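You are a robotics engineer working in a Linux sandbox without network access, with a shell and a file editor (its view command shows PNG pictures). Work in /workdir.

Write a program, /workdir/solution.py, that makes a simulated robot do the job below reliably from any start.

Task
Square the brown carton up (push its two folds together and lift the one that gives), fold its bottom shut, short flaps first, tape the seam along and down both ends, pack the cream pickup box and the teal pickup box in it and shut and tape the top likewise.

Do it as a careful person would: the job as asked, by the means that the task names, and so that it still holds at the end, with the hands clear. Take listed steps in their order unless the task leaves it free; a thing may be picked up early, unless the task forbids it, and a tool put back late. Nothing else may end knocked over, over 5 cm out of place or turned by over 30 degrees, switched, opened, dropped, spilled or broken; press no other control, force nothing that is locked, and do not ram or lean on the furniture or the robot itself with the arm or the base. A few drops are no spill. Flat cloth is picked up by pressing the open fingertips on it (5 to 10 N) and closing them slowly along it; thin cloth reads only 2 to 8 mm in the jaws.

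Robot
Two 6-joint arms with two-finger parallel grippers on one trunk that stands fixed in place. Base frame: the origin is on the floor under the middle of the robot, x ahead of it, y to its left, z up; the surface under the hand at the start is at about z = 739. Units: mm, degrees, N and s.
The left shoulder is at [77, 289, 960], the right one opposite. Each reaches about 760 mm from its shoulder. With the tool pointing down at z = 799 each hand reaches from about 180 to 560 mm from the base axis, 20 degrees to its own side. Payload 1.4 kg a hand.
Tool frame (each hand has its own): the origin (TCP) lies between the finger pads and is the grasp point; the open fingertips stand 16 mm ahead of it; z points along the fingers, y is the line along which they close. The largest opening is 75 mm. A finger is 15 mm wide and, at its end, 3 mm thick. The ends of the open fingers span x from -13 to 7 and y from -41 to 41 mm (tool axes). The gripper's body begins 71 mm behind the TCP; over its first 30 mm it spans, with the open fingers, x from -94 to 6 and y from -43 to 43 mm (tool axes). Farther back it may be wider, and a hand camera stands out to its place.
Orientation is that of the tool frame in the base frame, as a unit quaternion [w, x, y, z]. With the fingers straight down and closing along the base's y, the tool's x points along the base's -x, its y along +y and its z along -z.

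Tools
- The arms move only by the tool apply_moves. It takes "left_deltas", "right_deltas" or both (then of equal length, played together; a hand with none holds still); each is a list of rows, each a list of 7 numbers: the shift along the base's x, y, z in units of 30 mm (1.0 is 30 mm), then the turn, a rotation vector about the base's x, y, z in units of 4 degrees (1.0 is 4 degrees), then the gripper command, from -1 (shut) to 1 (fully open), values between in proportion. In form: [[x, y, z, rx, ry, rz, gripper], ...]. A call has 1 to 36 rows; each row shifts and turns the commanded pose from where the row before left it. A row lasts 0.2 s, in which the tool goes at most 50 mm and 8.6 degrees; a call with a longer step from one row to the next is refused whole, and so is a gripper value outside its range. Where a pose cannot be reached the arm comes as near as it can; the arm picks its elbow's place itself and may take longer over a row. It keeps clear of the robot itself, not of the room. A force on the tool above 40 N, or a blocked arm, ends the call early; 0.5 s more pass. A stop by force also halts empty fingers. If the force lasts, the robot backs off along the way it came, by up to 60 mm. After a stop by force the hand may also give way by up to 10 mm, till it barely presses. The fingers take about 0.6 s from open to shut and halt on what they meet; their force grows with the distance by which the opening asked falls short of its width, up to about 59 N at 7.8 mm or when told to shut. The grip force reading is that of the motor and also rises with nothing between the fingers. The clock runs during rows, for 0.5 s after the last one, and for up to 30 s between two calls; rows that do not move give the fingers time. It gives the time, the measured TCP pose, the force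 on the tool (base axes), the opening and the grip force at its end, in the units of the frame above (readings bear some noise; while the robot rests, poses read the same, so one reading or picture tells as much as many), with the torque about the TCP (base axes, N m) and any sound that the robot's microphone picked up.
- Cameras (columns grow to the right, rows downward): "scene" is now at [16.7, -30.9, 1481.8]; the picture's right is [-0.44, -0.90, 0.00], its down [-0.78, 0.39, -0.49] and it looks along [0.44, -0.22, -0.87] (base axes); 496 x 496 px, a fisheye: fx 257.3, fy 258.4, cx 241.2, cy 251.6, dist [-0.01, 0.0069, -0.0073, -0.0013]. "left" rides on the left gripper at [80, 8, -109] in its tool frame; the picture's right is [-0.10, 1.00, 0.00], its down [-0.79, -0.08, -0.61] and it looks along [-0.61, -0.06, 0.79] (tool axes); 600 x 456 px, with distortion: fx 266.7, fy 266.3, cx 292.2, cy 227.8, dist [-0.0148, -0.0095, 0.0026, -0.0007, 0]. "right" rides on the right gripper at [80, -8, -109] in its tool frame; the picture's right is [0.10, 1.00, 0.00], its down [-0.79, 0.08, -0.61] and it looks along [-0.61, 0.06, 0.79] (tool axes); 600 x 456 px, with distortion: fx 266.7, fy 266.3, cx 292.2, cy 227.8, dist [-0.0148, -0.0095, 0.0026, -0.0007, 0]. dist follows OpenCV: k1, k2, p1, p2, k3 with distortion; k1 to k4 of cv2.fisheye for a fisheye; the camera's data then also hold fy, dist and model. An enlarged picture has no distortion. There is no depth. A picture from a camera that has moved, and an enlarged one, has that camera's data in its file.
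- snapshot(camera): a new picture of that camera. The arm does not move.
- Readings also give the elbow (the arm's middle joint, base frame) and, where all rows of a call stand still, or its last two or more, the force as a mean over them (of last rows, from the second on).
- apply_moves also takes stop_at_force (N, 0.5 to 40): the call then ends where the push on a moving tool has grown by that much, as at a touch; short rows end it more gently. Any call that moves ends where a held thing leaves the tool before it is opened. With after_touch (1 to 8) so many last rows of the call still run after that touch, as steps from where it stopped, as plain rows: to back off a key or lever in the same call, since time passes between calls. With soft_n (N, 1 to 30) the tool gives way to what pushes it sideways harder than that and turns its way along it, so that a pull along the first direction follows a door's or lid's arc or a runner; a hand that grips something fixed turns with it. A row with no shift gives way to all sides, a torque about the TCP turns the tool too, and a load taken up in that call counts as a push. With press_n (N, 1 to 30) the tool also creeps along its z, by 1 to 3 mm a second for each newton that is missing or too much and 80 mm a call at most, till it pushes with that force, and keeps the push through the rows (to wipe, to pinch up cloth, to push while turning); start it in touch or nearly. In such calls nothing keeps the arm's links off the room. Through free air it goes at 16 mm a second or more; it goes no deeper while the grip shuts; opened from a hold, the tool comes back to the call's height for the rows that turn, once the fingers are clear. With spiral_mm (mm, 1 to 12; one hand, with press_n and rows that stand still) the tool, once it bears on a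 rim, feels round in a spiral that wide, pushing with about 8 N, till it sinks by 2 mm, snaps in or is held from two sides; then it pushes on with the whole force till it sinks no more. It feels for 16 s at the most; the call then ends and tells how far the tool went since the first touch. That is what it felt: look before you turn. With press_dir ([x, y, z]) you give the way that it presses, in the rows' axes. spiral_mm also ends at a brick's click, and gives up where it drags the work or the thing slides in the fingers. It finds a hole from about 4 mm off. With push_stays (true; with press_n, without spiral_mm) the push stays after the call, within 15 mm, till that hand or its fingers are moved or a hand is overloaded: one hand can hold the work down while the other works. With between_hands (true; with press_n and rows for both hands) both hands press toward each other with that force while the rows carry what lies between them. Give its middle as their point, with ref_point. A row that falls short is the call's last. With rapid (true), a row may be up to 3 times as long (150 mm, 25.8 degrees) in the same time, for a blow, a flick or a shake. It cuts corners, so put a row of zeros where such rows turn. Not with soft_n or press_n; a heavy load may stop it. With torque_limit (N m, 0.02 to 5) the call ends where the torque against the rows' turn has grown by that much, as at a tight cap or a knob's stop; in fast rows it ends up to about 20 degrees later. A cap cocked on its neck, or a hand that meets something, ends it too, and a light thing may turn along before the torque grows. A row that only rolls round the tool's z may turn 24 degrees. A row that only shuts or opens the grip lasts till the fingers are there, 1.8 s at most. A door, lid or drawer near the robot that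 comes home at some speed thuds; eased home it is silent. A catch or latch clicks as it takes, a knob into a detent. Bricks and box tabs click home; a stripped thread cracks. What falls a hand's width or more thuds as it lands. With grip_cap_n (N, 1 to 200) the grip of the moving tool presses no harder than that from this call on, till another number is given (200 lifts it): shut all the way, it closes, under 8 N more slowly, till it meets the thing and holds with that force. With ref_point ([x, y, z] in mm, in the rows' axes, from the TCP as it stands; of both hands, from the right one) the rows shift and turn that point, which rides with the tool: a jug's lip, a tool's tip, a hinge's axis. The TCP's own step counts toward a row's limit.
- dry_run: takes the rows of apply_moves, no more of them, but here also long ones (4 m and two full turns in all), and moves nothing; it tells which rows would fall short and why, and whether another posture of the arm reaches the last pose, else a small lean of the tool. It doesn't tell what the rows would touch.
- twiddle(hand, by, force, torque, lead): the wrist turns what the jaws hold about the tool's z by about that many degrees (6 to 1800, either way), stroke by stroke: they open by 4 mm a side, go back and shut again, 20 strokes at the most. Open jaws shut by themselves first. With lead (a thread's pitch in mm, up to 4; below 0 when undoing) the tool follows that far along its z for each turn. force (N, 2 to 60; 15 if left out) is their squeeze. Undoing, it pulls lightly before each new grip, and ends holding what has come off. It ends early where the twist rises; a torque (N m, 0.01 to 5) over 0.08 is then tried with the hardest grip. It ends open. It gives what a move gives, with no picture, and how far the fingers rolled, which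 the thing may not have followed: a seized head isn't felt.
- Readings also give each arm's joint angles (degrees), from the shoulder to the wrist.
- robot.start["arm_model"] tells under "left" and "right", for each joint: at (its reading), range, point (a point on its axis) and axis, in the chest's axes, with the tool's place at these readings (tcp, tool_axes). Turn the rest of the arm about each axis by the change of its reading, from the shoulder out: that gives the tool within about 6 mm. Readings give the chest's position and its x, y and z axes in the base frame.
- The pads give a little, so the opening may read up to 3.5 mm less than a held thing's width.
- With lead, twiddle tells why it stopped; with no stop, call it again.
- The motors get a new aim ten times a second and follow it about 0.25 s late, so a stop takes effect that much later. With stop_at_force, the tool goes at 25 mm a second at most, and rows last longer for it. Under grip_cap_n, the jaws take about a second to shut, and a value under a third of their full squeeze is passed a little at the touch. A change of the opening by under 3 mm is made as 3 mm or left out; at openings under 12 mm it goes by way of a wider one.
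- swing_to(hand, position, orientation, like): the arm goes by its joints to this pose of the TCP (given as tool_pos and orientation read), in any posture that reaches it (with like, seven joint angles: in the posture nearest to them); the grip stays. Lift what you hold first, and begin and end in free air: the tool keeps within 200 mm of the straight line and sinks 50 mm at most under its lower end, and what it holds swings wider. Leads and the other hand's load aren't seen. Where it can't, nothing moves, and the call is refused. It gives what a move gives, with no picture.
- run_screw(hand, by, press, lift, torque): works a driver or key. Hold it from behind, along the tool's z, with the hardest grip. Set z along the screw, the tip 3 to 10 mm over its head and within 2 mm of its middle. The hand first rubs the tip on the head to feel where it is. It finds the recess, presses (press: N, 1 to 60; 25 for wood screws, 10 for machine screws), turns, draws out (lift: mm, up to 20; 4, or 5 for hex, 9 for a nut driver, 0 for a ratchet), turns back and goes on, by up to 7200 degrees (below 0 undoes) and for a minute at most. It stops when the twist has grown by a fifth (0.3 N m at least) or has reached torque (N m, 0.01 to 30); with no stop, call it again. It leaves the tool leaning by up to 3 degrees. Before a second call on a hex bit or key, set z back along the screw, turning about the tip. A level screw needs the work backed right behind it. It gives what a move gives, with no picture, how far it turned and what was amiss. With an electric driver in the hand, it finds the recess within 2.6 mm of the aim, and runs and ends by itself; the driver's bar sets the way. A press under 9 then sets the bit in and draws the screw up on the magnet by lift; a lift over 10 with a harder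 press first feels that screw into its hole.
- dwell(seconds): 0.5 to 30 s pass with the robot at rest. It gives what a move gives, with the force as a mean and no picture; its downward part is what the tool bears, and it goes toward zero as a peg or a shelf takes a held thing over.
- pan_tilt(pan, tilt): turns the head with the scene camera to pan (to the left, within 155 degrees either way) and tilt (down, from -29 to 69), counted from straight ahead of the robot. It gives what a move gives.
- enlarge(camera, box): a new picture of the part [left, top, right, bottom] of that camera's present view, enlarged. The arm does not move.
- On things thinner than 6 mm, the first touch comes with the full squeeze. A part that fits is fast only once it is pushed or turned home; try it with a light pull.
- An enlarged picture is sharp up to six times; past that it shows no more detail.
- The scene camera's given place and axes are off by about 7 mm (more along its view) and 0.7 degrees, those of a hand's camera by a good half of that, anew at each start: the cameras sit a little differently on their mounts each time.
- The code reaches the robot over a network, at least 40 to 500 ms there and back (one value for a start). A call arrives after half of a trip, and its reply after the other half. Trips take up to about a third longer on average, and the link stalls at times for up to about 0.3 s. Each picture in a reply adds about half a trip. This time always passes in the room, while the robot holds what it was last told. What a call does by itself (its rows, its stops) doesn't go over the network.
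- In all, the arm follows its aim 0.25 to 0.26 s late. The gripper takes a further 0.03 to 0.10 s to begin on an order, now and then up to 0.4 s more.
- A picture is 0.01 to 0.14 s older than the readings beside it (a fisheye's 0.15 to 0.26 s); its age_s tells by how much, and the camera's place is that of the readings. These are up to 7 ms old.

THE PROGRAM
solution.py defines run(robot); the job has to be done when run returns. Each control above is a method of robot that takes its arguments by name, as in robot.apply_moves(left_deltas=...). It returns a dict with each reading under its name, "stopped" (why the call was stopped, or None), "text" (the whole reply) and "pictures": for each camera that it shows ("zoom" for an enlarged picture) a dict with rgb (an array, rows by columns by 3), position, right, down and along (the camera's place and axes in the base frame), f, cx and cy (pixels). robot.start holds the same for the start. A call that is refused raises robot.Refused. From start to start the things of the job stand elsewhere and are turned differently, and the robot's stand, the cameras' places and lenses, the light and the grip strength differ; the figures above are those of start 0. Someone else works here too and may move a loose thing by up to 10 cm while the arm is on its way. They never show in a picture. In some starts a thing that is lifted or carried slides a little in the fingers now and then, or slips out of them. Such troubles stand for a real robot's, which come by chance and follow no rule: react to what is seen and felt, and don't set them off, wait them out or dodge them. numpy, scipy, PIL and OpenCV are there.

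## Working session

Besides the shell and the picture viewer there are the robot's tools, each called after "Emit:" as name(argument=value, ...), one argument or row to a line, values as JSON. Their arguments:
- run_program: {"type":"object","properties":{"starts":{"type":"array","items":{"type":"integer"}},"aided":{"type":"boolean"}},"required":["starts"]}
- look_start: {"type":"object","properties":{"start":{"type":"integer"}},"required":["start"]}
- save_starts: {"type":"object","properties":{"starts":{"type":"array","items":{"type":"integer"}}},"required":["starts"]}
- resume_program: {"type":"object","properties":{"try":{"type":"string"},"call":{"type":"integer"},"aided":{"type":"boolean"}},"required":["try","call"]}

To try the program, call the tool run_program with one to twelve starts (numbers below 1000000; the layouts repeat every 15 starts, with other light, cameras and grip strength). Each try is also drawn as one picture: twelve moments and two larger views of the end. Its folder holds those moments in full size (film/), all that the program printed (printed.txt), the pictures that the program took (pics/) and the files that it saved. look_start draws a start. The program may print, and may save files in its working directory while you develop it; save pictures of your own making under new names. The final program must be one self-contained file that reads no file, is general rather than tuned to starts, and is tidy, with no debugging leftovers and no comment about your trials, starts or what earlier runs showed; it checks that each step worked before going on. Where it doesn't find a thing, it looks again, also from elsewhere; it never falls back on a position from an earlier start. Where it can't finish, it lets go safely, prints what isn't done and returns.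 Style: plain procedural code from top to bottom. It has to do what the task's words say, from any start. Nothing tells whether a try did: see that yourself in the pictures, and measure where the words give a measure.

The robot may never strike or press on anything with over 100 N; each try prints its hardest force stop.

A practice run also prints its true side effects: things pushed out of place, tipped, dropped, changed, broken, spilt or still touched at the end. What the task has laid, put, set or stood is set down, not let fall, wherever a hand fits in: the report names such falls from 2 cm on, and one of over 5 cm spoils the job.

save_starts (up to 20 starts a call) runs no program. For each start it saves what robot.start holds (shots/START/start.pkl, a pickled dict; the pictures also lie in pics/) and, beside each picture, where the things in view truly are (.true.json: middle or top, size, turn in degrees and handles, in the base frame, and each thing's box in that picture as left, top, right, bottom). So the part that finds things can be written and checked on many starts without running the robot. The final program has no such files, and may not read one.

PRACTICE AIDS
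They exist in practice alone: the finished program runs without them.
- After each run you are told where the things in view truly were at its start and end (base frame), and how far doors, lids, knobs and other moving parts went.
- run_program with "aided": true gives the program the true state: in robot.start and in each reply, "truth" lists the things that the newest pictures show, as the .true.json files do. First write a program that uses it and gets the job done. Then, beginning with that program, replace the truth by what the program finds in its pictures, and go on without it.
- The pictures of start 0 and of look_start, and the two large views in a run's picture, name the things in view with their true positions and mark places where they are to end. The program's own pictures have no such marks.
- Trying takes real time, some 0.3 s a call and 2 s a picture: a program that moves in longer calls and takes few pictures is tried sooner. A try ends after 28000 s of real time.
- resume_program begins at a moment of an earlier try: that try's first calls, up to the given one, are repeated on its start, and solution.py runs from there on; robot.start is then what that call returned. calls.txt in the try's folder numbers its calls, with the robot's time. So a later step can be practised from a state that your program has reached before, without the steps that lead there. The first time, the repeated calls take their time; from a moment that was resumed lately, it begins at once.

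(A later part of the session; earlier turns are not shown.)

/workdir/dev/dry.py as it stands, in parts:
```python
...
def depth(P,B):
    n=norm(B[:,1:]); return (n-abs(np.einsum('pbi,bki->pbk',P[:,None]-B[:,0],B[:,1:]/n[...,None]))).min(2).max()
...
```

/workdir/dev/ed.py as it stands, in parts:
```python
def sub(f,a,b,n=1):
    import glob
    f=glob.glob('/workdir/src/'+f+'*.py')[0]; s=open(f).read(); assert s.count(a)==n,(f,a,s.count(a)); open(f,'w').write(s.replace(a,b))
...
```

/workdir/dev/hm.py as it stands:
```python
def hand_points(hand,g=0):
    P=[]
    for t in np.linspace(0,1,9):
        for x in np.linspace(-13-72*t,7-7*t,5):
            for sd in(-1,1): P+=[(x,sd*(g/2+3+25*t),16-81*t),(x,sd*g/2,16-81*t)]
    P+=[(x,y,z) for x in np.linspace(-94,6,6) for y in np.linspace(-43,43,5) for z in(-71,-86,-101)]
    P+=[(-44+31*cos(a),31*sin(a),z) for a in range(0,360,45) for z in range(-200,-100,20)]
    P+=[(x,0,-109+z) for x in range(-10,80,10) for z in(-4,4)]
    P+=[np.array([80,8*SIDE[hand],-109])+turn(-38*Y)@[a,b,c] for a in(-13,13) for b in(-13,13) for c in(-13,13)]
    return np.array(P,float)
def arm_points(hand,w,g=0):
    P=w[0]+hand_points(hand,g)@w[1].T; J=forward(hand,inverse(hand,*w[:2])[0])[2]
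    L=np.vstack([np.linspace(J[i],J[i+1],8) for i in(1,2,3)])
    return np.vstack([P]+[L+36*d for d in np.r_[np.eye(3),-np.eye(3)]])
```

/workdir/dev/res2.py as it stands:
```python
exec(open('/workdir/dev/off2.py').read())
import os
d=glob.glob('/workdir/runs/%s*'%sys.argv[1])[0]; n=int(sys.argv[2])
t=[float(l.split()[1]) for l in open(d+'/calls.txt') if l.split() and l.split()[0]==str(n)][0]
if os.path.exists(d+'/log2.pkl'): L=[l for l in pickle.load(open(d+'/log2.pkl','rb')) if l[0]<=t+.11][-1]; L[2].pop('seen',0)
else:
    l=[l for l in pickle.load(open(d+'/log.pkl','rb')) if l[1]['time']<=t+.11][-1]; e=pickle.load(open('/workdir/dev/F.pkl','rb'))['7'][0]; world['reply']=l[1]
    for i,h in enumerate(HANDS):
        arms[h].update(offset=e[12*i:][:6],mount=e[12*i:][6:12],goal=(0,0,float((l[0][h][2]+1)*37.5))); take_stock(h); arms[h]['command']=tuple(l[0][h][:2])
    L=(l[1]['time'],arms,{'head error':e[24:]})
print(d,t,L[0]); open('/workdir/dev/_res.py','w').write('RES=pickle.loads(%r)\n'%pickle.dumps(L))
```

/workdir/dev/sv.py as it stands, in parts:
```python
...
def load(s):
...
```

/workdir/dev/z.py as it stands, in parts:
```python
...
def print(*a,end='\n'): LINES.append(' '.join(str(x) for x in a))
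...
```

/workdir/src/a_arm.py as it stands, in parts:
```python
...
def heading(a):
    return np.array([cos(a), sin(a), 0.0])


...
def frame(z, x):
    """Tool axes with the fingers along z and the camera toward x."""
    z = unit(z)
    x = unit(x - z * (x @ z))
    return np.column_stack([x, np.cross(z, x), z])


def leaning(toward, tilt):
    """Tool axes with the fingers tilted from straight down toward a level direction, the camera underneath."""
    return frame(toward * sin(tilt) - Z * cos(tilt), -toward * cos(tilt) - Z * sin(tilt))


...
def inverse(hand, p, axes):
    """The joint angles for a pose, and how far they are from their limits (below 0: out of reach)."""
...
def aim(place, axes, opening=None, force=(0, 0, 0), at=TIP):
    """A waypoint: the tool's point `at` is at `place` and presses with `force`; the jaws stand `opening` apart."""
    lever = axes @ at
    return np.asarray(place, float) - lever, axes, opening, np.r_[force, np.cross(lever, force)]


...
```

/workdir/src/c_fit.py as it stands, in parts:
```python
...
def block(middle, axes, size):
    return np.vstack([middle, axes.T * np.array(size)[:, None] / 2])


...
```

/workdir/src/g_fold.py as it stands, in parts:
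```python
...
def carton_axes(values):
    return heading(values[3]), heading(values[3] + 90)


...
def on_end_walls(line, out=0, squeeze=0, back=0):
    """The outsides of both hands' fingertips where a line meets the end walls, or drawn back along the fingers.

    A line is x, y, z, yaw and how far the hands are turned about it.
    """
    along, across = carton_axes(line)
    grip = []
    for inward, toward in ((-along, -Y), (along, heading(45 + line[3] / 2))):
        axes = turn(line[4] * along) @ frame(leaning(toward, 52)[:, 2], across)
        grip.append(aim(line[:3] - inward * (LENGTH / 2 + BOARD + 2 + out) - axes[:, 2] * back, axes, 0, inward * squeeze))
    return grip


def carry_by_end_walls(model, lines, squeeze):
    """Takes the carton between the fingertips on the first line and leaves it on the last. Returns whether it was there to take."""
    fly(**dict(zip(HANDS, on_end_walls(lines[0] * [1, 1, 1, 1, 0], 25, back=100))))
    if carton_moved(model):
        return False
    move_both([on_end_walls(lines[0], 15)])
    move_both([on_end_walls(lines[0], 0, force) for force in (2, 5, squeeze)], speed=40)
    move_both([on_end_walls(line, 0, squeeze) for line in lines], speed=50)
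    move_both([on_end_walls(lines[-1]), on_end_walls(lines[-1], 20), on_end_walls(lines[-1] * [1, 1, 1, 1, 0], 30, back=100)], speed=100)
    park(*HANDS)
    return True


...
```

```bash
cd /workdir/dev; cat f10.py; cat t4b.py; cat z.py; cat mk2.sh; cat fake2.py
```

```text
def main(robot):
    resume(robot); world['taped ends']=1
    fold_short_flaps(); shut_and_tape(); truth('',things['carton'][:3],150)
_see_gun=see_gun
def see_gun(): _see_gun(); print('gun',things['held gun'])
exec(open('dry.py').read())
things['carton']=np.r_[min(380,world['middle']),0,735+47,90,90.,np.zeros(4),93,93,90,90]
resume=truth=see_gun=lambda *a:0
look=look_from=hand_corrected=tape_seen=box_packed=lambda *a:True
exec(open(sys.argv[2]).read()); main(0)
import pickle,copy,sys,traceback
np.set_printoptions(precision=1,suppress=True,linewidth=200)
LOG=[]; TR={}; PICS=[]
def _log():
    LOG.append((world['reply']['time'],copy.deepcopy(arms),copy.deepcopy({k:({**v,'rgb':np.zeros((496,1,1),np.uint8)} if k=='wide' else v) for k,v in world.items() if k not in('robot','reply','cloud')}),{k:v for k,v in world['reply'].items() if k not in('pictures','truth')},copy.deepcopy(things)))
_send=send
def send(rows,**k):
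    ok=_send(rows,**k); _log(); return ok
class _Robot:
    def __init__(s,r): s.r=r
    def __getattr__(s,n): return getattr(s.r,n)
    def apply_moves(s,**k):
        r=s.r.apply_moves(**k)
        for l in r['text'].split('\n'):
            if 'short' in l or 'heard' in l or 'stopped' in l: print('  !! t%.0f'%r['time'],l[:170].replace('out of reach, approached as far as the arm can',''))
        return r
_move=move
def move(left=None,right=None,**k):
    for h,p in zip(HANDS,(left,right)):
        if p:
            a=arms[h]['goal']; w=(99,)
            for i,b in enumerate(p if isinstance(p,list) else [p]):
                for s in (.5,1):
                    q,m=inverse(h,a[0]+s*(b[0]-a[0]),turn(s*turn_of(b[1]@a[1].T))@a[1])
                    if m<w[0]: w=(round(float(m)),h,i,q.round())
                a=b
            if w[0]<2: print('!!! reach',w,[(f.name,f.lineno) for f in traceback.extract_stack()[-3:-1]])
    return _move(left,right,**k)
_picture=picture
def picture(r):
    t=r.get('truth')
    if t is not None:
        world['seen']={x['name'].replace('brown carton ',''):x for x in t}; TR.update(world['seen'])
    return _picture(r)
_look=look
def look(at,radius):
    p=_look(at,radius); PICS.append({**p,'truth':world.get('seen'),'time':world['reply']['time'],'hands':{h:(*where(h),gap(h)) for h in HANDS},'by':traceback.extract_stack()[-2].name}); return p
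def truth(tag,at,radius=200):
    look(at,radius); N=world.get('seen',{})
    s=' '.join('%s=%.0f'%(''.join(w[0] for w in k.split()),v['now']) for k,v in sorted(N.items()) if 'now' in v and abs(v['now'])>2.5 and k not in('back wall','right wall'))
    c=N.get('brown carton'); print('  T',tag,s,('C %s yaw %s tilt %s'%(np.array(c['centre'],int),c.get('yaw'),c.get('tilt')) if c else ''))
def show(*hs,at=TIP): print('t%.0f'%world['reply']['time'],*[x for h in hs or HANDS for x in (h[0],where(h,at).round(),pushing(h,at).round())],end='')
_measure=measure
def measure(*a):
    v=_measure(*a); _log(); return v
def resume(robot):
    set_up(robot); arms.update({h:{'stand':np.zeros(3),**a} for h,a in RES[1].items()}); world.update(RES[2]); things.update(RES[4] if len(RES)>4 else {})
    if 'wide' not in world: world['wide']=head_corrected(picture(robot.snapshot(camera='scene')),world['head error'])
def run(robot):
    try: main(robot)
    finally: pickle.dump(LOG,open('log2.pkl','wb')); pickle.dump(PICS,open('pics.pkl','wb'))
_sight=sight
def sight(model,*a):
    v,s,p=_sight(model,*a); FITS.append((len(PICS)-1,model.__name__,v)); N=world.get('seen') or {}
    tr=' '.join('%s=%.0f'%(''.join(w[0] for w in k.split()),x['now']) for k,x in sorted(N.items()) if 'now' in x and abs(x['now'])>2.5 and k not in('back wall','right wall')) if 'carton' in model.__name__ else ''
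    PICS[-1]['fit']=(model.__name__,v.copy(),model(v)); LINES.append('t%.0f #%d %s %s %.2f %s'%(world['reply']['time'],len(PICS)-1,model.__name__[:9],' '.join('%.0f'%x for x in v),s,tr)); return v,s,p
FITS=[]; LINES=[]
_look_from=look_from
def look_from(hand):
    p=_look_from(hand)
    if 'table' in world: PICS.append({**hand_corrected(p,arms[hand]),'time':world['reply']['time'],'by':hand})
    return p
import builtins
def print(*a,end='\n'): LINES.append(' '.join(str(x) for x in a))
def run(robot):
    try: main(_Robot(robot))
    except Exception as e: LINES.append(traceback.format_exc()[-700:] if not isinstance(e,Failed) else 'FAILED %s'%e); builtins.print(LINES[-1][-200:])
    finally:
        for p in PICS: p.pop('edges',0)
        pickle.dump(LOG,open('log2.pkl','wb')); pickle.dump(PICS,open('pics.pkl','wb')); open('lines.txt','w').write('\n'.join(LINES)+'\n')
#!/bin/bash
cd /workdir/dev; cat ../src/[a-y]_*.py z.py _res.py "$@" > ../solution.py; python3 -m py_compile ../solution.py
import sys,pickle,numpy as np,json,glob,os
g={}; exec(compile(open('/workdir/solution.py').read(),'/workdir/solution.py','exec'),g); os.chdir('/tmp')
st=pickle.load(open('/workdir/shots/7/start.pkl','rb')); st['pictures']={'scene':st['pictures']['scene']}
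base={t['name'].replace('brown carton ',''):t for t in json.load(open(glob.glob('/workdir/shots/7/pics/*scene*.true.json')[0]))['things']}
for k,v in (eval(sys.argv[1]) if len(sys.argv)>1 else {}).items(): base.setdefault(k,{'name':k}).update(v)
st['truth']=list(base.values())
class Rb:
    start=st
    def rep(s,**k):
        r=dict(st); r['stopped']=None; r['text']=''
        for h,a in g['arms'].items():
            p,R=g['forward'](h,a['motor'])[:2]; r[h+'_tool_pos']=list(p); r[h+'_orientation']=np.roll(g['Rotation'].from_matrix(R).as_quat(),1)
        return r
    apply_moves=snapshot=enlarge=pan_tilt=dwell=rep
import builtins
g['print']=lambda *a,**k: builtins.print(*a,**k) if a and '!!' in str(a[0]) else None
g['run'](Rb()); print('fake ok')
```

```bash
cd /workdir/dev; cat dry.py; cat t4.py; cat ed.py; cat off2.py; cat ../src/f_square.py
```

```text
exec(open('/workdir/dev/off2.py').read()); exec(open('/workdir/dev/hm.py').read()); import traceback
world.update(table=np.array([0,0,735.]),middle=float(sys.argv[1]) if len(sys.argv)>1 else 410)
things.update({'gun':np.array([420,430,735,-48.]),'cream box':np.array([455,-342,735,0,96,52,35.]),'teal box':np.array([400,-251,735,-70,96,52,35.])})
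for h in HANDS: arms[h]['goal']=posture(h,PARK)
def where(h,at=None): p,a=arms[h]['goal'][:2]; return (p,a) if at is None else p+a@at
def pushing(h,at=None): return arms[h]['goal'][3][:3]
def gap(h): return {'left':21.6,'right':51}[h] if arms[h]['goal'][2]==0 else arms[h]['goal'][2]
def wait(s): pass
def measure(n,*a): return things[n]
def see_flaps(e,d): things['carton']=np.r_[things['carton'][:5],e,things['carton'][9:]]; return np.array(e)
def recognise(o): i=1 if len(o)==3 and len(things['carton'])>5 else len(o)-1; things['carton']=o[i][1]; park(*HANDS); return i
def depth(P,B):
    n=norm(B[:,1:]); return (n-abs(np.einsum('pbi,bki->pbk',P[:,None]-B[:,0],B[:,1:]/n[...,None]))).min(2).max()
def fly(**g): move(**{h:by_joints(h,w) for h,w in g.items()},free=True)
def pts(h,w):
    P=arm_points(h,w,w[2])
    if h=='left' and arms[h]['load'][0]:
        G=np.vstack([GUN[:,0]*[1,1,s] for s in(1,-1.15)]+[corners(GUN[:1])]); p,a=in_hand(np.zeros(4)); P=np.r_[P,w[0]+(p+G@a.T)@w[1].T]
    return P
def move(left=None,right=None,free=False,**k):
    paths={h:p if isinstance(p,list) else [p] for h,p in zip(HANDS,(left,right)) if p}; W={}
    def warn(key,val,info=''):
        if val>W.get(key,(0,))[0]: W[key]=(round(float(val)),info)
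    for i in range(max(map(len,paths.values()))):
        A={h:arms[h]['goal'] for h in HANDS}
        for h,p in paths.items(): b=p[min(i,len(p)-1)]; arms[h]['goal']=(b[0],b[1],A[h][2] if b[2] is None else b[2],b[3])
        for s in (.33,.66,1):
            P={}
            for h in HANDS:
                a,b=A[h],arms[h]['goal']; w=(a[0]+s*(b[0]-a[0]),turn(s*turn_of(b[1]@a[1].T))@a[1],b[2]); P[h]=pts(h,w)
                if h not in paths: continue
                q,m=inverse(h,*w[:2]); qq=q+GIVE*torques(h,q,b[3])[1]; warn(h+' reach',4-min(m,q[2]-38,(qq-LOW).min(),(HIGH-qq).min()),(i,qq.round())); warn(h+' table',735-P[h][:,2].min()-3,i)
                warn(h+' beam',depth(P[h][:-1],block([50,0,850],np.eye(3),(200,900,110))[None]),i)
                c=things['carton']
                if free: warn(h+' carton',depth(P[h],(standing_carton if len(c)>5 else lying_carton)(c))+12,i)
                warn(h+' leaflet',((P[h][:,0]-world['middle']-170-(P[h][:,2]-735)*.577)*(P[h][:,2]<1005)*(abs(P[h][:,1]-30)<290)).max(),i)
            warn('arms',25-norm(P['left'][::2,None]-P['right'][::2]).min(),i)
    if W: print([(f.name,f.lineno) for f in traceback.extract_stack()[-4:-1] if f.name not in('fly','move_both','park','<module>')],W)
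    return True
exec(open('dry.py').read())
things['carton']=np.r_[min(390,world['middle']),60,735+116.5,34,90.,93,93,90,90,np.zeros(4)]
resume=truth=see_gun=lambda *a:0
look=look_from=hand_corrected=tape_seen=box_packed=lambda *a:True
exec(open(sys.argv[2]).read()); main(0)
def sub(f,a,b,n=1):
    import glob
    f=glob.glob('/workdir/src/'+f+'*.py')[0]; s=open(f).read(); assert s.count(a)==n,(f,a,s.count(a)); open(f,'w').write(s.replace(a,b))
def redef(f,name,new):
    import glob,re
    f=glob.glob('/workdir/src/'+f+'*.py')[0]; s=open(f).read(); m=re.search(r'^def %s\(.*?\n\n\n'%name,s,re.S|re.M); assert m,name
    open(f,'w').write(s[:m.start()]+(new.strip('\n')+'\n\n\n' if new else '')+s[m.end():])
import pickle,sys,glob,json,time
for f in sorted(glob.glob('/workdir/src/[a-y]_*.py')): exec(open(f).read())
np.set_printoptions(precision=1,suppress=True,linewidth=200)
class _R: start=pickle.load(open('/workdir/shots/7/start.pkl','rb'))
set_up(_R)
exec(open('/workdir/dev/vz.py').read())
# ---------------------------------------------------------------- squaring the carton and standing it up

def lying_frame(values):
    """The lower wall's left and right edges, the directions along and across it, and tool axes that close along it."""
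    along, across = heading(values[3]), heading(values[3] + 90)
    return values[:3] - along * LENGTH / 2, values[:3] + along * LENGTH / 2, along, across, leaning(across, 0)


def left_stop(values, push, down, tilt=42, out=3, up=-1):
    """The left fingertips on the table against the left fold."""
    fold, _, along, across, axes = lying_frame(values)
    return aim(fold - along * out + Z * up, turn(-tilt * across) @ axes, 0, along * push - Z * down)


def part_layers(values, squeeze):
    """Pushes the folds together and lifts the right one, which gives."""
    _, pivot, along, across, axes = lying_frame(values)

    def on_fold(angle, push, out=3, up=0):
        fold = pivot + turn(-angle * across) @ along * WIDTH
        return aim(fold + along * out + Z * (3 + up - min(20, angle / 3)), turn((5 + 0.4 * angle) * across) @ axes, 0, -along * push)

    fly(left=left_stop(values, 0, 0, out=18, up=70), right=on_fold(0, 0, 18, 70))
    if carton_moved(lying_carton):
        return
    move(left_stop(values, 0, 0, out=15, up=20), on_fold(0, 0, 15, 20))
    move(left_stop(values, 0, 1, out=15), on_fold(0, 0, 15, -2), speed=40)
    move(left_stop(values, 4, 4), on_fold(0, 4), speed=30)
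    move_both([(left_stop(values, f, 4 + f / 5), on_fold(0, f)) for f in np.linspace(6, squeeze, 6)])
    move(left_stop(values, squeeze, 8), on_fold(0, squeeze, up=30), speed=30)
    move_both([(left_stop(values, f + 1, 5), on_fold(angle, f)) for angle, f in ((18, 12), (30, 6), (45, 3), (62, 2))], speed=40)
    wait(1)
    move([left_stop(values, 0, 0), left_stop(values, 0, 0, out=18, up=70)],
         [on_fold(40, 0), on_fold(30, 0, 25, 10), on_fold(30, 0, 30, 60)], speed=70)


def overbend(values, seconds):
    """Swings the upper wall over past square, with its edge between the right fingers, so that it springs back to square."""
    _, pivot, along, across, axes = lying_frame(values)

    def astride(angle, push=0, down=0, up=0, out=0):
        corner = pivot + Z * 6 + turn(-angle * across) @ along * WIDTH
        tilt = np.interp(angle, [115, 165], [30, 3])
        beyond = np.interp(angle, [60, 90, 115], [-52, -40, -30])
        return aim(corner + along * (out + beyond) + Z * up, turn(tilt * across) @ axes, 50, -along * push - Z * down, TIP + 25 * Y)

    start = min(values[4], 95)
    fly(left=left_stop(values, 0, 0, 56, 25, 50), right=astride(start, up=50, out=25))
    if carton_moved(lying_carton):
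        return
    move([left_stop(values, 0, 1, 56, 18), left_stop(values, 0, 4, 56, 6)], astride(start, up=5, out=15), speed=60)
    for angle, push, down, up in ((35, 1, 0, 5), (50, 3, 0, 3), (65, 4, 1, 0), (80, 5, 3, 0), (95, 5, 5, 0), (105, 3, 7, 0),
                                  (114, 1, 8, 0)):
        if angle > start:
            move(left_stop(values, push, 4, 56, 5), astride(angle, push, down, up), speed=60)
    move(left=left_stop(values, 0, 0, 56, 130, 130))
    move(right=[astride(angle, 0, down) for angle, down in ((122, 9), (130, 10), (135, 13))], speed=40)
    wait(seconds)
    move(right=[astride(angle, 0, down, up) for angle, down, up in ((135, 4, 0), (120, 1, 3), (105, 0, 10), (95, 0, 30), (85, 0, 70))], speed=45)


def square_up():
    for attempt in range(10):
        recognise([(lying_carton, np.r_[things["carton"][:4], angle]) for angle in (2, 15, 30, 45, 60, 75, 90, 105)])
        angle = things["carton"][4]
        if abs(angle - 91) < 6:
            return
        if angle < 45 and off_middle(things["carton"]) > (1 if angle < 12 else 2):
            slide_carton()
        if angle < 12:
            part_layers(things["carton"], 20 + attempt % 3 * 2)
        else:
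            overbend(things["carton"], 4)
    raise Failed("the carton could not be squared up")


def leg_height():
    """How high the middle of the standing carton's walls is."""
    return LONG_HINGE + (BOARD / 2 if world["taped ends"] else FLAP)


def raise_near_end(values, place):
    """Takes the lying carton by the upper flap at its near end and stands it on its far end."""
    _, _, along, across, _ = lying_frame(values)
    edge, axes = values[:3] + across * leg_height(), frame(turn(30 * Z) @ across, along)
    way = place - edge - across * (WIDTH / 2 + BOARD)

    def on_flap(angle, opening, shift=0):
        rim = edge + turn(-angle * along) @ (Z * 145 - across * (leg_height() + LONG_HINGE + FLAP))
        held = turn(-max(angle, 35) * along)
        return aim(rim + held @ (across * 22 + Z * opening / 2) + shift, held @ axes, opening, at=TCP)

    fly(right=on_flap(0, 75, along * 100 - across * 40 + Z * 50))
    if carton_moved(lying_carton):
        return
    move(right=[on_flap(0, 75, along * 20 - across * 45 - Z * 12), on_flap(0, 75, -Z * 12)])
    move(right=[on_flap(*step) for step in ((5, 75), (15, 65), (25, 45), (32, 25), (35, 0), (35, 0), (35, 0))], speed=80)
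    move(right=[on_flap(35 + 55 * s, 0, way * s + Z * 14) for s in np.linspace(0, 1, 8)])
    move(right=on_flap(90, 0, way - Z * 3), speed=40)
    move(right=[shifted("right", opening=36)] * 3 + [shifted("right", -arms["right"]["goal"][1][:, 2] * 45)])


def stand_up(y):
    """Stands the lying carton on its far end, at y in the middle of the table."""
    place = on_table([world["middle"], y])
    for _ in range(4):
        lying = things["carton"]
        raise_near_end(lying, place)
        if recognise([(lying_carton, lying), (standing_carton, np.r_[place + Z * leg_height(), lying[3] + 180, 90, open_flaps()])]):
            return
    raise Failed("the carton could not be stood up")
```

```bash
cd /workdir/dev; python3 t4b.py 410 f10.py | sort -u | head -40
```

```text
[('carry_by_end_walls', 48)] {'right carton': (12, 0)}
[('fold_long_flaps', 168), ('trap_short_flap', 152), ('bend_long_flaps', 120)] {'arms': (1, 0)}
[('fold_long_flaps', 168), ('trap_short_flap', 152), ('bend_long_flaps', 120)] {'arms': (3, 0)}
[('main', 3), ('shut_and_tape', 124), ('lay_tape', 83)] {'arms': (1, 9)}
[('main', 3), ('shut_and_tape', 124), ('lay_tape', 84)] {'arms': (7, 0)}
[('shut_and_tape', 120), ('fold_long_flaps', 174), ('bend_long_flaps', 120)] {'arms': (3, 0)}
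[('shut_and_tape', 120), ('fold_long_flaps', 174), ('bend_long_flaps', 120)] {'arms': (6, 0)}
[('shut_and_tape', 120), ('fold_long_flaps', 174), ('bend_long_flaps', 120)] {'arms': (8, 0)}
[('shut_and_tape', 120), ('fold_long_flaps', 176), ('leave_long_flaps', 137)] {'arms': (5, 0)}
[('turn_carton', 60), ('carry_by_end_walls', 41)] {'right reach': (3, (4, array([ 31., -12., 174., -30.,  22.,  91.])))}
[('turn_carton', 60), ('carry_by_end_walls', 44)] {'right beam': (2, 0)}
[('turn_carton', 60), ('carry_by_end_walls', 47)] {'right beam': (4, 1), 'right reach': (4, (2, array([ 31., -14., 175., -29.,  22.,  91.])))}
[('turn_carton', 60), ('carry_by_end_walls', 47)] {'right beam': (5, 2)}
gun [0. 0. 0. 0.]
```

```bash
cd /workdir/dev; cat hm.py; cat > q3.py <<'E'
exec(open('dry.py').read())
B=block([50,0,850],np.eye(3),(200,900,110))[None]
for tilt in (52,42,34):
  for az in (60,70,80,90):
    out=[]
    for mid in (350,390):
      for z in (57,126):
        line=np.array([mid,60,735+z,29.]); along,across=carton_axes(line)
        axes=frame(leaning(heading(az),tilt)[:,2],across); r=[]
        for o,b,u in ((0,0,0),(25,0,0),(30,100,0),(30,40,80)):
            w=aim(line[:3]-along*(105.5+o)-axes[:,2]*b+Z*u,axes,0); q,m=inverse('right',*w[:2]); r.append('%d/%d'%(m,depth(arm_points('right',w,0)[:-1],B)))
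        out.append(' '.join(r))
    print(tilt,az,'zp %.2f'%(axes[:,2]@along),' | '.join(out),q.round())
E
python3 q3.py
```

```text
def hand_points(hand,g=0):
    P=[]
    for t in np.linspace(0,1,9):
        for x in np.linspace(-13-72*t,7-7*t,5):
            for sd in(-1,1): P+=[(x,sd*(g/2+3+25*t),16-81*t),(x,sd*g/2,16-81*t)]
    P+=[(x,y,z) for x in np.linspace(-94,6,6) for y in np.linspace(-43,43,5) for z in(-71,-86,-101)]
    P+=[(-44+31*cos(a),31*sin(a),z) for a in range(0,360,45) for z in range(-200,-100,20)]
    P+=[(x,0,-109+z) for x in range(-10,80,10) for z in(-4,4)]
    P+=[np.array([80,8*SIDE[hand],-109])+turn(-38*Y)@[a,b,c] for a in(-13,13) for b in(-13,13) for c in(-13,13)]
    return np.array(P,float)
def arm_points(hand,w,g=0):
    P=w[0]+hand_points(hand,g)@w[1].T; J=forward(hand,inverse(hand,*w[:2])[0])[2]
    L=np.vstack([np.linspace(J[i],J[i+1],8) for i in(1,2,3)])
    return np.vstack([P]+[L+36*d for d in np.r_[np.eye(3),-np.eye(3)]])
52 60 zp 0.68 13/22 8/28 -6/23 7/-13 | 15/-19 9/-8 7/-19 16/-19 | 20/-13 15/8 0/-4 13/-19 | 21/-19 16/-19 11/-19 22/-19 [ 37. -28. 150.   8.  18.  96.]
52 70 zp 0.59 17/11 11/18 0/6 10/-18 | 18/-19 12/-19 11/-19 21/-19 | 23/-19 19/-4 7/-19 17/-19 | 23/-19 20/-19 17/-19 26/-19 [ 30. -22. 146.  11.  30.  91.]
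52 80 zp 0.50 21/-3 16/4 8/-16 16/-19 | 21/-19 17/-19 18/-19 26/-19 | 25/-19 24/-19 17/-19 24/-19 | 25/-19 25/-19 25/-19 31/-19 [ 26. -14. 141.  16.  40.  87.]
52 90 zp 0.38 23/-19 22/-13 19/-19 23/-19 | 23/-19 22/-19 27/-19 30/-19 | 28/-19 28/-19 29/-19 32/-19 | 28/-19 28/-19 36/-19 35/-19 [ 23.  -5. 133.  26.  47.  82.]
42 60 zp 0.57 13/3 12/18 6/3 13/-19 | 13/-19 12/-16 15/-19 13/-19 | 18/-19 17/-4 12/-18 19/-19 | 18/-19 17/-19 22/-19 19/-19 [ 40. -23. 138.  24.  13.  99.]
42 70 zp 0.50 16/-6 15/9 10/-5 17/-19 | 16/-19 15/-19 22/-19 17/-19 | 21/-19 20/-15 17/-19 23/-19 | 21/-19 20/-19 28/-19 23/-19 [ 34. -18. 136.  26.  23.  95.]
42 80 zp 0.42 18/-17 17/-3 16/-19 21/-19 | 18/-19 17/-19 27/-19 21/-19 | 23/-19 22/-19 24/-19 26/-19 | 23/-19 22/-19 34/-19 26/-19 [ 30. -12. 131.  31.  31.  91.]
42 90 zp 0.32 20/-19 19/-18 24/-19 24/-19 | 20/-19 19/-19 34/-19 24/-19 | 24/-19 24/-19 33/-19 30/-19 | 24/-19 24/-19 39/-19 30/-19 [ 27.  -5. 125.  38.  37.  88.]
34 60 zp 0.48 11/-7 9/10 12/-14 10/-19 | 11/-19 9/-19 12/-19 10/-19 | 16/-19 15/-14 19/-19 16/-19 | 16/-19 15/-19 19/-19 16/-19 [ 42. -17. 129.  36.  10. 101.]
34 70 zp 0.42 13/-16 12/1 18/-18 14/-19 | 13/-19 12/-19 18/-19 14/-19 | 18/-19 18/-19 24/-19 20/-19 | 18/-19 18/-19 24/-19 20/-19 [ 37. -14. 127.  37.  18.  98.]
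34 80 zp 0.35 15/-19 14/-8 23/-19 17/-19 | 15/-19 14/-19 23/-19 17/-19 | 20/-19 20/-19 29/-19 23/-19 | 20/-19 20/-19 29/-19 23/-19 [ 34.  -9. 123.  41.  24.  95.]
34 90 zp 0.27 17/-19 16/-19 27/-19 20/-19 | 17/-19 16/-19 27/-19 20/-19 | 22/-19 21/-19 32/-19 25/-19 | 22/-19 21/-19 32/-19 25/-19 [ 31.  -4. 119.  46.  29.  92.]
```

```bash
cd /workdir/dev; python3 - <<'E'
from ed import *
sub('g_','heading(45 + line[3] / 2)','heading(75 + line[3] / 6)')
sub('g_','- axes[:, 2] * back, axes','+ (Z - axes[:, 2]) * back, axes')
sub('g_','back=100','back=70',2)
sub('g_','or drawn back along the fingers.','or drawn back and up.')
E
for m in 410 350; do python3 t4b.py $m f10.py | sort -u | cut -c1-220| head -40; echo; done; cat f9.py f11.py; python3 t4.py 410 f9.py | sort -u | cut -c1-220| head
```

```text
[('carry_by_end_walls', 48)] {'right carton': (6, 0)}
[('fold_long_flaps', 168), ('trap_short_flap', 152), ('bend_long_flaps', 120)] {'arms': (1, 0)}
[('fold_long_flaps', 168), ('trap_short_flap', 152), ('bend_long_flaps', 120)] {'arms': (3, 0)}
[('main', 3), ('shut_and_tape', 124), ('lay_tape', 83)] {'arms': (1, 9)}
[('main', 3), ('shut_and_tape', 124), ('lay_tape', 84)] {'arms': (7, 0)}
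[('shut_and_tape', 120), ('fold_long_flaps', 174), ('bend_long_flaps', 120)] {'arms': (3, 0)}
[('shut_and_tape', 120), ('fold_long_flaps', 174), ('bend_long_flaps', 120)] {'arms': (6, 0)}
[('shut_and_tape', 120), ('fold_long_flaps', 174), ('bend_long_flaps', 120)] {'arms': (8, 0)}
[('shut_and_tape', 120), ('fold_long_flaps', 176), ('leave_long_flaps', 137)] {'arms': (5, 0)}
gun [0. 0. 0. 0.]

[('carry_by_end_walls', 48)] {'right carton': (4, 0)}
[('fold_long_flaps', 168), ('trap_short_flap', 152), ('bend_long_flaps', 120)] {'arms': (1, 0)}
[('fold_long_flaps', 168), ('trap_short_flap', 152), ('bend_long_flaps', 120)] {'arms': (3, 0)}
[('main', 3), ('shut_and_tape', 123), ('take_gun', 67)] {'left leaflet': (9, 0)}
[('main', 3), ('shut_and_tape', 124), ('lay_tape', 83)] {'left beam': (9, 0), 'arms': (1, 9)}
[('main', 3), ('shut_and_tape', 124), ('lay_tape', 84)] {'arms': (7, 0)}
[('shut_and_tape', 120), ('fold_long_flaps', 174), ('bend_long_flaps', 120)] {'arms': (3, 0)}
[('shut_and_tape', 120), ('fold_long_flaps', 174), ('bend_long_flaps', 120)] {'arms': (6, 0)}
[('shut_and_tape', 120), ('fold_long_flaps', 174), ('bend_long_flaps', 120)] {'arms': (8, 0)}
[('shut_and_tape', 120), ('fold_long_flaps', 176), ('leave_long_flaps', 137)] {'arms': (5, 0)}
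[('shut_and_tape', 123), ('take_gun', 68)] {'left beam': (3, 3)}
[('shut_and_tape', 126), ('put_gun_down', 75), ('let_go', 27)] {'left leaflet': (35, 0)}
[('shut_and_tape', 126), ('put_gun_down', 75), ('let_go', 28)] {'left leaflet': (42, 0)}
[('turn_carton', 60), ('carry_by_end_walls', 44)] {'right beam': (3, 0)}
[('turn_carton', 60), ('carry_by_end_walls', 47)] {'right beam': (0, 1)}
[('turn_carton', 60), ('carry_by_end_walls', 47)] {'right beam': (7, 1)}
gun [0. 0. 0. 0.]

def main(robot):
    resume(robot); see_flaps([93,93,45,53],()); turn_carton(*FOR_TAPING); hold_shut(); v=things['carton']; truth('17',seam_middle(v),90)
    def on(tilt,F,al=15,d=40,up=2): return aim(seam_middle(v)+heading(v[3])*al+Z*up,frame(leaning(heading(116),tilt)[:,2],Z),0,-Z*F,HEEL+d*unit([-72,0,-81]))
    for a in ((38,17),(38,12),(32,12),(32,17,15,25),(38,17,15,25),(44,17,15,25),(44,24,15,25)):
        move(right=on(*a),speed=30); wait(1); show('right',at=FINGER_BACK); truth(str(a),seam_middle(v),90)
def g(p,rot=0,out=0,F=0):
    return [aim(p-i*(105.5+out),turn(rot*Y)@frame(leaning(i,52)[:,2],-X),0,i*F) for i in (-Y,Y)]
def main(robot):
    resume(robot); world['taped ends']=1; v=things['carton']; p=v[:3]+[-28,0,-11]
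    move_both([g(p,-35,15)]); move_both([g(p,-35,0,f) for f in (2, 6, 10)], speed=40)
    for u,r,f in ((15,-35,10),(30,-35,10),(48,-35,10),(48,-35,10),(48,-35,6),(48,-35,10),(48,-15,10),(48,15,10),(48,45,10),(20,55,10),(-4,55,10)):
        move_both([g(p+Z*u,r,0,f)],speed=40,rate=20); show(); truth(str((u,r,f)),v[:3],170)Traceback (most recent call last):
  File "/workdir/dev/t4.py", line 5, in <module>
    exec(open(sys.argv[2]).read()); main(0)
                                    ~~~~^^^
  File "<string>", line 5, in main
NameError: name 'show' is not defined
```

```bash
cd /workdir/dev; python3 res2.py 068_start12 319; ./mk2.sh f10.py
```

```text
/workdir/runs/068_start12 643.8 643.8
```

Emit:
resume_program(
  try="068_start12",
  call=319,
  aided=true,
)

```text
start 12: the program ran to its end; ended at 955 s after 143 calls; force stops 0; side effects: none; picture: runs/069_start12/film.png
truly, at the start (base frame, mm): brown carton middle [443.0, 45.0, 736.0], turned -7.0 degrees; cream pickup box middle [455.0, -342.0, 752.0], turned -180.0 degrees; brown carton inside top [438.0, 6.0, 808.0], turned -7.0 degrees; teal pickup box middle [573.0, -234.0, 752.0], turned 100.0 degrees; brown carton left wall middle [413.0, 49.0, 743.0], turned to 2.0 degrees (shut 90.0, open 0.0); brown carton left top flap middle [423.0, 125.0, 743.0], turned to 0.0 degrees (shut 90.0, open 0.0); brown carton front top flap middle [453.0, 126.0, 736.0], turned to 0.0 degrees (shut 90.0, open 0.0); brown carton left bottom flap middle [404.0, -28.0, 743.0], turned to 0.0 degrees (shut 90.0, open 0.0); brown carton front bottom flap middle [433.0, -36.0, 736.0], turned to 0.0 degrees (shut 90.0, open 0.0); brown carton back wall middle [582.0, 28.0, 745.0], turned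 to 178.0 degrees (shut 90.0, open 0.0); brown carton back top flap middle [592.0, 108.0, 745.0], turned to 0.0 degrees (shut 90.0, open 0.0); brown carton back bottom flap middle [572.0, -53.0, 745.0], turned to 0.0 degrees (shut 90.0, open 0.0); red tape gun middle [519.0, 301.0, 764.0], turned -1.0 degrees; brown carton right bottom flap middle [602.0, -53.0, 739.0], turned to -0.0 degrees (shut 90.0, open 0.0); green jack plug middle [592.0, -498.0, 777.0], turned -92.0 degrees; yellow jack plug middle [590.0, -558.0, 777.0], turned -92.0 degrees
truly, at the end (base frame, mm): brown carton middle [437.0, -6.0, 782.0], turned -149.0 degrees; brown carton back top flap middle [383.0, 87.0, 827.0], turned to 90.4 degrees (shut 90.0, open 0.0); red tape gun middle [574.0, 370.0, 764.0], turned -47.0 degrees; brown carton back wall middle [364.0, 117.0, 782.0], turned to 89.4 degrees (shut 90.0, open 0.0); brown carton left top flap middle [457.0, 90.0, 824.0], turned to 90.0 degrees (shut 90.0, open 0.0); green jack plug middle [592.0, -498.0, 777.0], turned -92.0 degrees; brown carton left wall middle [488.0, 108.0, 782.0], turned to 90.6 degrees (shut 90.0, open 0.0); yellow jack plug middle [590.0, -558.0, 777.0], turned -92.0 degrees; brown carton front top flap middle [419.0, 24.0, 828.0], turned to 90.2 degrees (shut 90.0, open 0.0); brown carton right top flap middle [344.0, 21.0, 821.0], turned to 94.2 degrees (shut 90.0, open 0.0); brown carton back bottom flap middle [383.0, 87.0, 736.0], turned to 90.0 degrees (shut 90.0, open 0.0); brown carton left bottom flap middle [457.0, 90.0, 740.0], turned to 89.7 degrees (shut 90.0, open 0.0); red jack plug middle [588.0, -618.0, 777.0], turned -92.0 degrees; brown carton right wall middle [314.0, 3.0, 782.0], turned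 to 90.6 degrees (shut 90.0, open 0.0); brown carton right bottom flap middle [344.0, 21.0, 741.0], turned to 90.4 degrees (shut 90.0, open 0.0)
truly, parts that move: brown carton left wall turns from 90 (shut) to 0 (open) degrees: 2 at the start, 2 to 90.7 on the way, 90.6 at the end; brown carton left top flap turns from 90 (shut) to 0 (open) degrees: 0 at the start, -2.5 to 129.7 on the way, 90 at the end; brown carton front top flap turns from 90 (shut) to 0 (open) degrees: 0 at the start, 0 to 90.4 on the way, 90.2 at the end; brown carton left bottom flap turns from 90 (shut) to 0 (open) degrees: 0 at the start, 0 to 93.8 on the way, 89.7 at the end; brown carton front bottom flap turns from 90 (shut) to 0 (open) degrees: 0 at the start, 0 to 90.6 on the way, 90 at the end; brown carton back wall turns from 90 (shut) to 0 (open) degrees: 178 at the start, 89.3 to 178 on the way, 89.4 at the end; brown carton back top flap turns from 90 (shut) to 0 (open) degrees: 0 at the start, 0 to 90.4 on the way, 90.4 at the end; brown carton back bottom flap turns from 90 (shut) to 0 (open) degrees: 0 at the start, 0 to 90.5 on the way, 90 at the end
```

```bash
cd /workdir; cat runs/069_start12/lines.txt | cut -c1-230
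```

```text
t648 #0 standing_ 380 -4 776 91 89 -2 -0 4 -1 91 93 89 91 0.36 bbf=90 fbf=90 lbf=90 lw=91 rbf=92
t665 #1 standing_ 380 -8 776 91 89 71 96 5 -2 91 93 89 91 0.43 lbf=90 ltf=73 lw=91 rbf=91 rtf=94
t665 #2 standing_ 380 -8 776 91 89 74 96 4 -2 90 93 89 91 0.42 lbf=90 ltf=73 lw=91 rbf=91 rtf=94
t671 #3 standing_ 380 -8 776 91 90 74 96 4 -1 90 93 88 91 0.44 bbf=90 fbf=90 lbf=90 ltf=73 lw=91 rbf=91 rtf=94
t686 #4 standing_ 395 58 776 32 89 73 94 1 1 89 92 88 92 0.38 bbf=90 lbf=90 ltf=73 lw=91 rtf=94
t690 #5 standing_ 395 58 776 32 90 73 93 1 2 89 93 88 92 0.39 bbf=90 fbf=90 lbf=90 ltf=73 lw=91 rbf=91 rtf=94
t727 #6 standing_ 400 64 776 30 89 83 93 1 30 89 93 88 92 0.41 bbf=90 fbf=90 ftf=31 lbf=90 ltf=83 lw=91 rbf=91 rtf=94
t727 #7 standing_ 400 64 776 30 90 83 93 1 31 88 92 87 92 0.41 bbf=90 fbf=90 ftf=31 lbf=90 ltf=83 lw=91 rbf=91 rtf=94
t734 #8 standing_ 399 64 776 30 90 83 93 1 31 87 92 86 92 0.42 bbf=90 fbf=90 ftf=31 lbf=90 ltf=83 lw=91 rbf=91 rtf=94
t746 #9 standing_ 388 59 776 38 90 82 93 1 30 87 92 86 92 0.39 bbf=90 ftf=30 lbf=90 ltf=83 lw=91 rtf=94
t751 #10 standing_ 388 60 776 38 89 83 93 1 30 87 91 86 92 0.38 bbf=90 fbf=90 ftf=30 lbf=90 ltf=83 lw=91 rbf=91 rtf=94
t786 #11 standing_ 400 43 776 40 90 89 93 48 53 86 92 85 92 0.36 bbf=90 ftf=53 lbf=90 ltf=86 lw=91 rtf=94
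t786 #12 standing_ 400 43 776 40 90 86 93 2 53 87 92 85 90 0.42 bbf=90 ftf=53 lbf=90 ltf=86 lw=91 rtf=94
t793 #13 standing_ 400 44 776 40 90 86 93 2 52 87 92 86 90 0.41 bbf=90 fbf=90 ftf=53 lbf=90 ltf=86 lw=91 rbf=90 rtf=94
t805 #14 standing_ 392 59 776 32 90 86 92 2 52 87 93 86 89 0.42 bbf=90 ftf=53 lbf=90 ltf=86 lw=91 rtf=94
t810 #15 standing_ 391 59 776 32 90 85 93 2 52 86 93 86 89 0.41 bbf=90 fbf=90 ftf=53 lbf=90 ltf=86 lw=91 rbf=90 rtf=94
t846 #16 standing_ 395 57 776 31 89 86 91 41 53 86 93 87 89 0.45 bbf=90 btf=41 ftf=53 lbf=90 ltf=86 lw=91 rtf=94
t846 #17 standing_ 395 57 776 31 90 86 91 41 53 87 93 86 90 0.45 bbf=90 btf=41 ftf=53 lbf=90 ltf=86 lw=91 rtf=94
t858 #18 standing_ 395 57 776 31 90 93 93 88 84 86 93 86 90 0.45 bbf=90 btf=90 fbf=90 ftf=85 lbf=90 ltf=90 lw=91 rbf=90 rtf=94
t858 #19 standing_ 395 57 776 31 90 93 93 87 84 87 92 86 90 0.44 bbf=90 btf=90 fbf=90 ftf=85 lbf=90 ltf=90 lw=91 rbf=90 rtf=94
t864 #20 lying_gun 486 419 723 -47 0.55 
gun [ 0.2  1.4 -0.9 -1.5]
  !! t891 heard: rip, snap, rip, rip
  !! t903 heard: rip, rip, rip, rip, rip
gun [-0.4 -1.3  4.  -0. ]
  !! t915 heard: rip, rip, snap, rip
  !! t920 heard: snap
gun [ 5.5  4.3  0.3 -0.7]
t944 #27 standing_ 395 57 776 31 89 94 92 88 87 87 92 86 90 0.32 bbf=90 btf=90 ftf=90 ltf=90 lw=91 rtf=94
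t944 #28 standing_ 394 57 776 31 90 94 92 86 86 86 93 86 89 0.37 bbf=90 btf=90 ftf=90 ltf=90 lw=91 rtf=94
[0.4, 0.37, 0.42, 0.45, 0.5, 0.52, 0.58, 0.6, 0.63, 0.65, 0.66, 0.69, 0.7, 0.71, 0.71] [0.48, 0.45, 0.36, 0.4, 0.46, 0.5, 0.54, 0.56, 0.59, 0.65, 0.65, 0.67, 0.68, 0.71, 0.71]
[0.15, 0.24] [0.16, 0.24]
  T  bbf=90 btf=90 fbf=90 ftf=90 lbf=90 ltf=90 lw=91 rbf=90 rtf=94 C [437  -6 782] yaw -149.0 tilt 90
```

View /workdir/runs/069_start12/film.png

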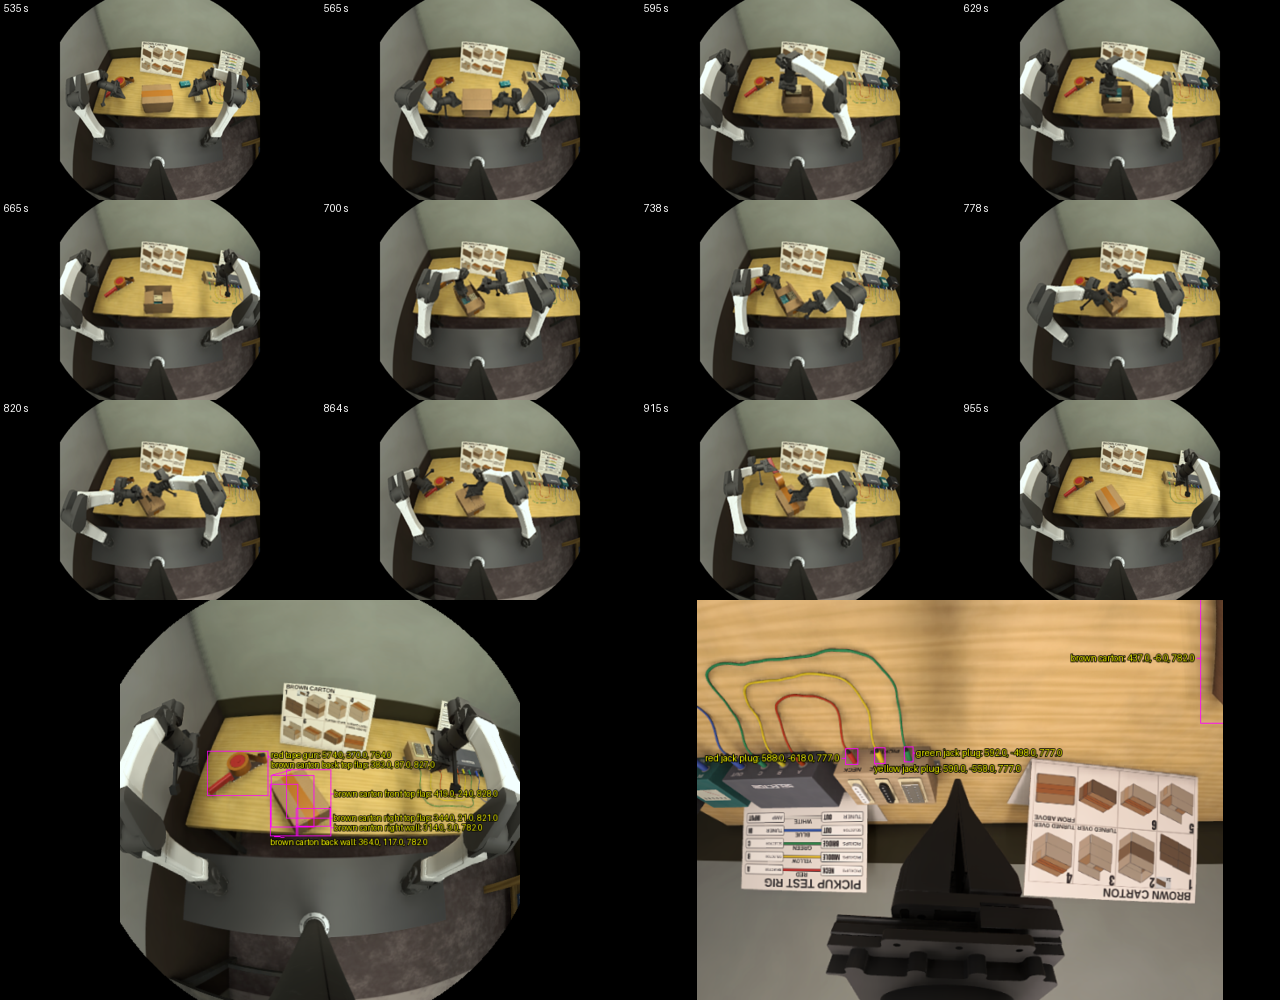

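```bash
cd /workdir/dev; cat m3.py; python3 - <<'E'
import pickle
P=pickle.load(open('/workdir/runs/069_start12/pics.pkl','rb'))
print([(i,p['by'],round(p['time'])) for i,p in enumerate(P)][18:])
E
grep -h heard ../runs/06[12]_start12/lines.txt; python3 m3.py 069_start12 3 520 29 30 31
```

```text
exec(open('/workdir/dev/off2.py').read())
P=pics_of(sys.argv[1]); cols,w=int(sys.argv[2]),int(sys.argv[3]); o=[]
for i in map(int,sys.argv[4:]):
    p=P[i]; im=p['rgb'].copy(); f=p.get('fit') or (P[i+1].get('fit') if p['by'] in HANDS and i+1<len(P) else None)
    if f: draw(p,f[2],im)
    cv2.putText(im,'%d t%.0f %s'%(i%len(P),p['time'],p['by']),(3,18),0,.7,(255,255,0),2); o.append(im)
tile(o,cols,w)
[(18, 'from_above', 858), (19, 'from_above', 858), (20, 'left', 864), (21, 'left', 881), (22, 'see_gun', 881), (23, 'left', 903), (24, 'see_gun', 903), (25, 'left', 932), (26, 'see_gun', 932), (27, 'from_above', 944), (28, 'from_above', 944), (29, 'seam_taped', 944), (30, 'left', 951), (31, 'truth', 955)]
  !! heard: rip
  !! heard: rip
  !! heard: rip
  !! heard: rip
  !! heard: rip, rip
  !! heard: rip, rip, rip
  !! heard: rip
  !! heard: rip
  !! heard: snap
  !! heard: rip, rip, rip, rip, rip
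  !! heard: rip, rip
  !! heard: snap
```

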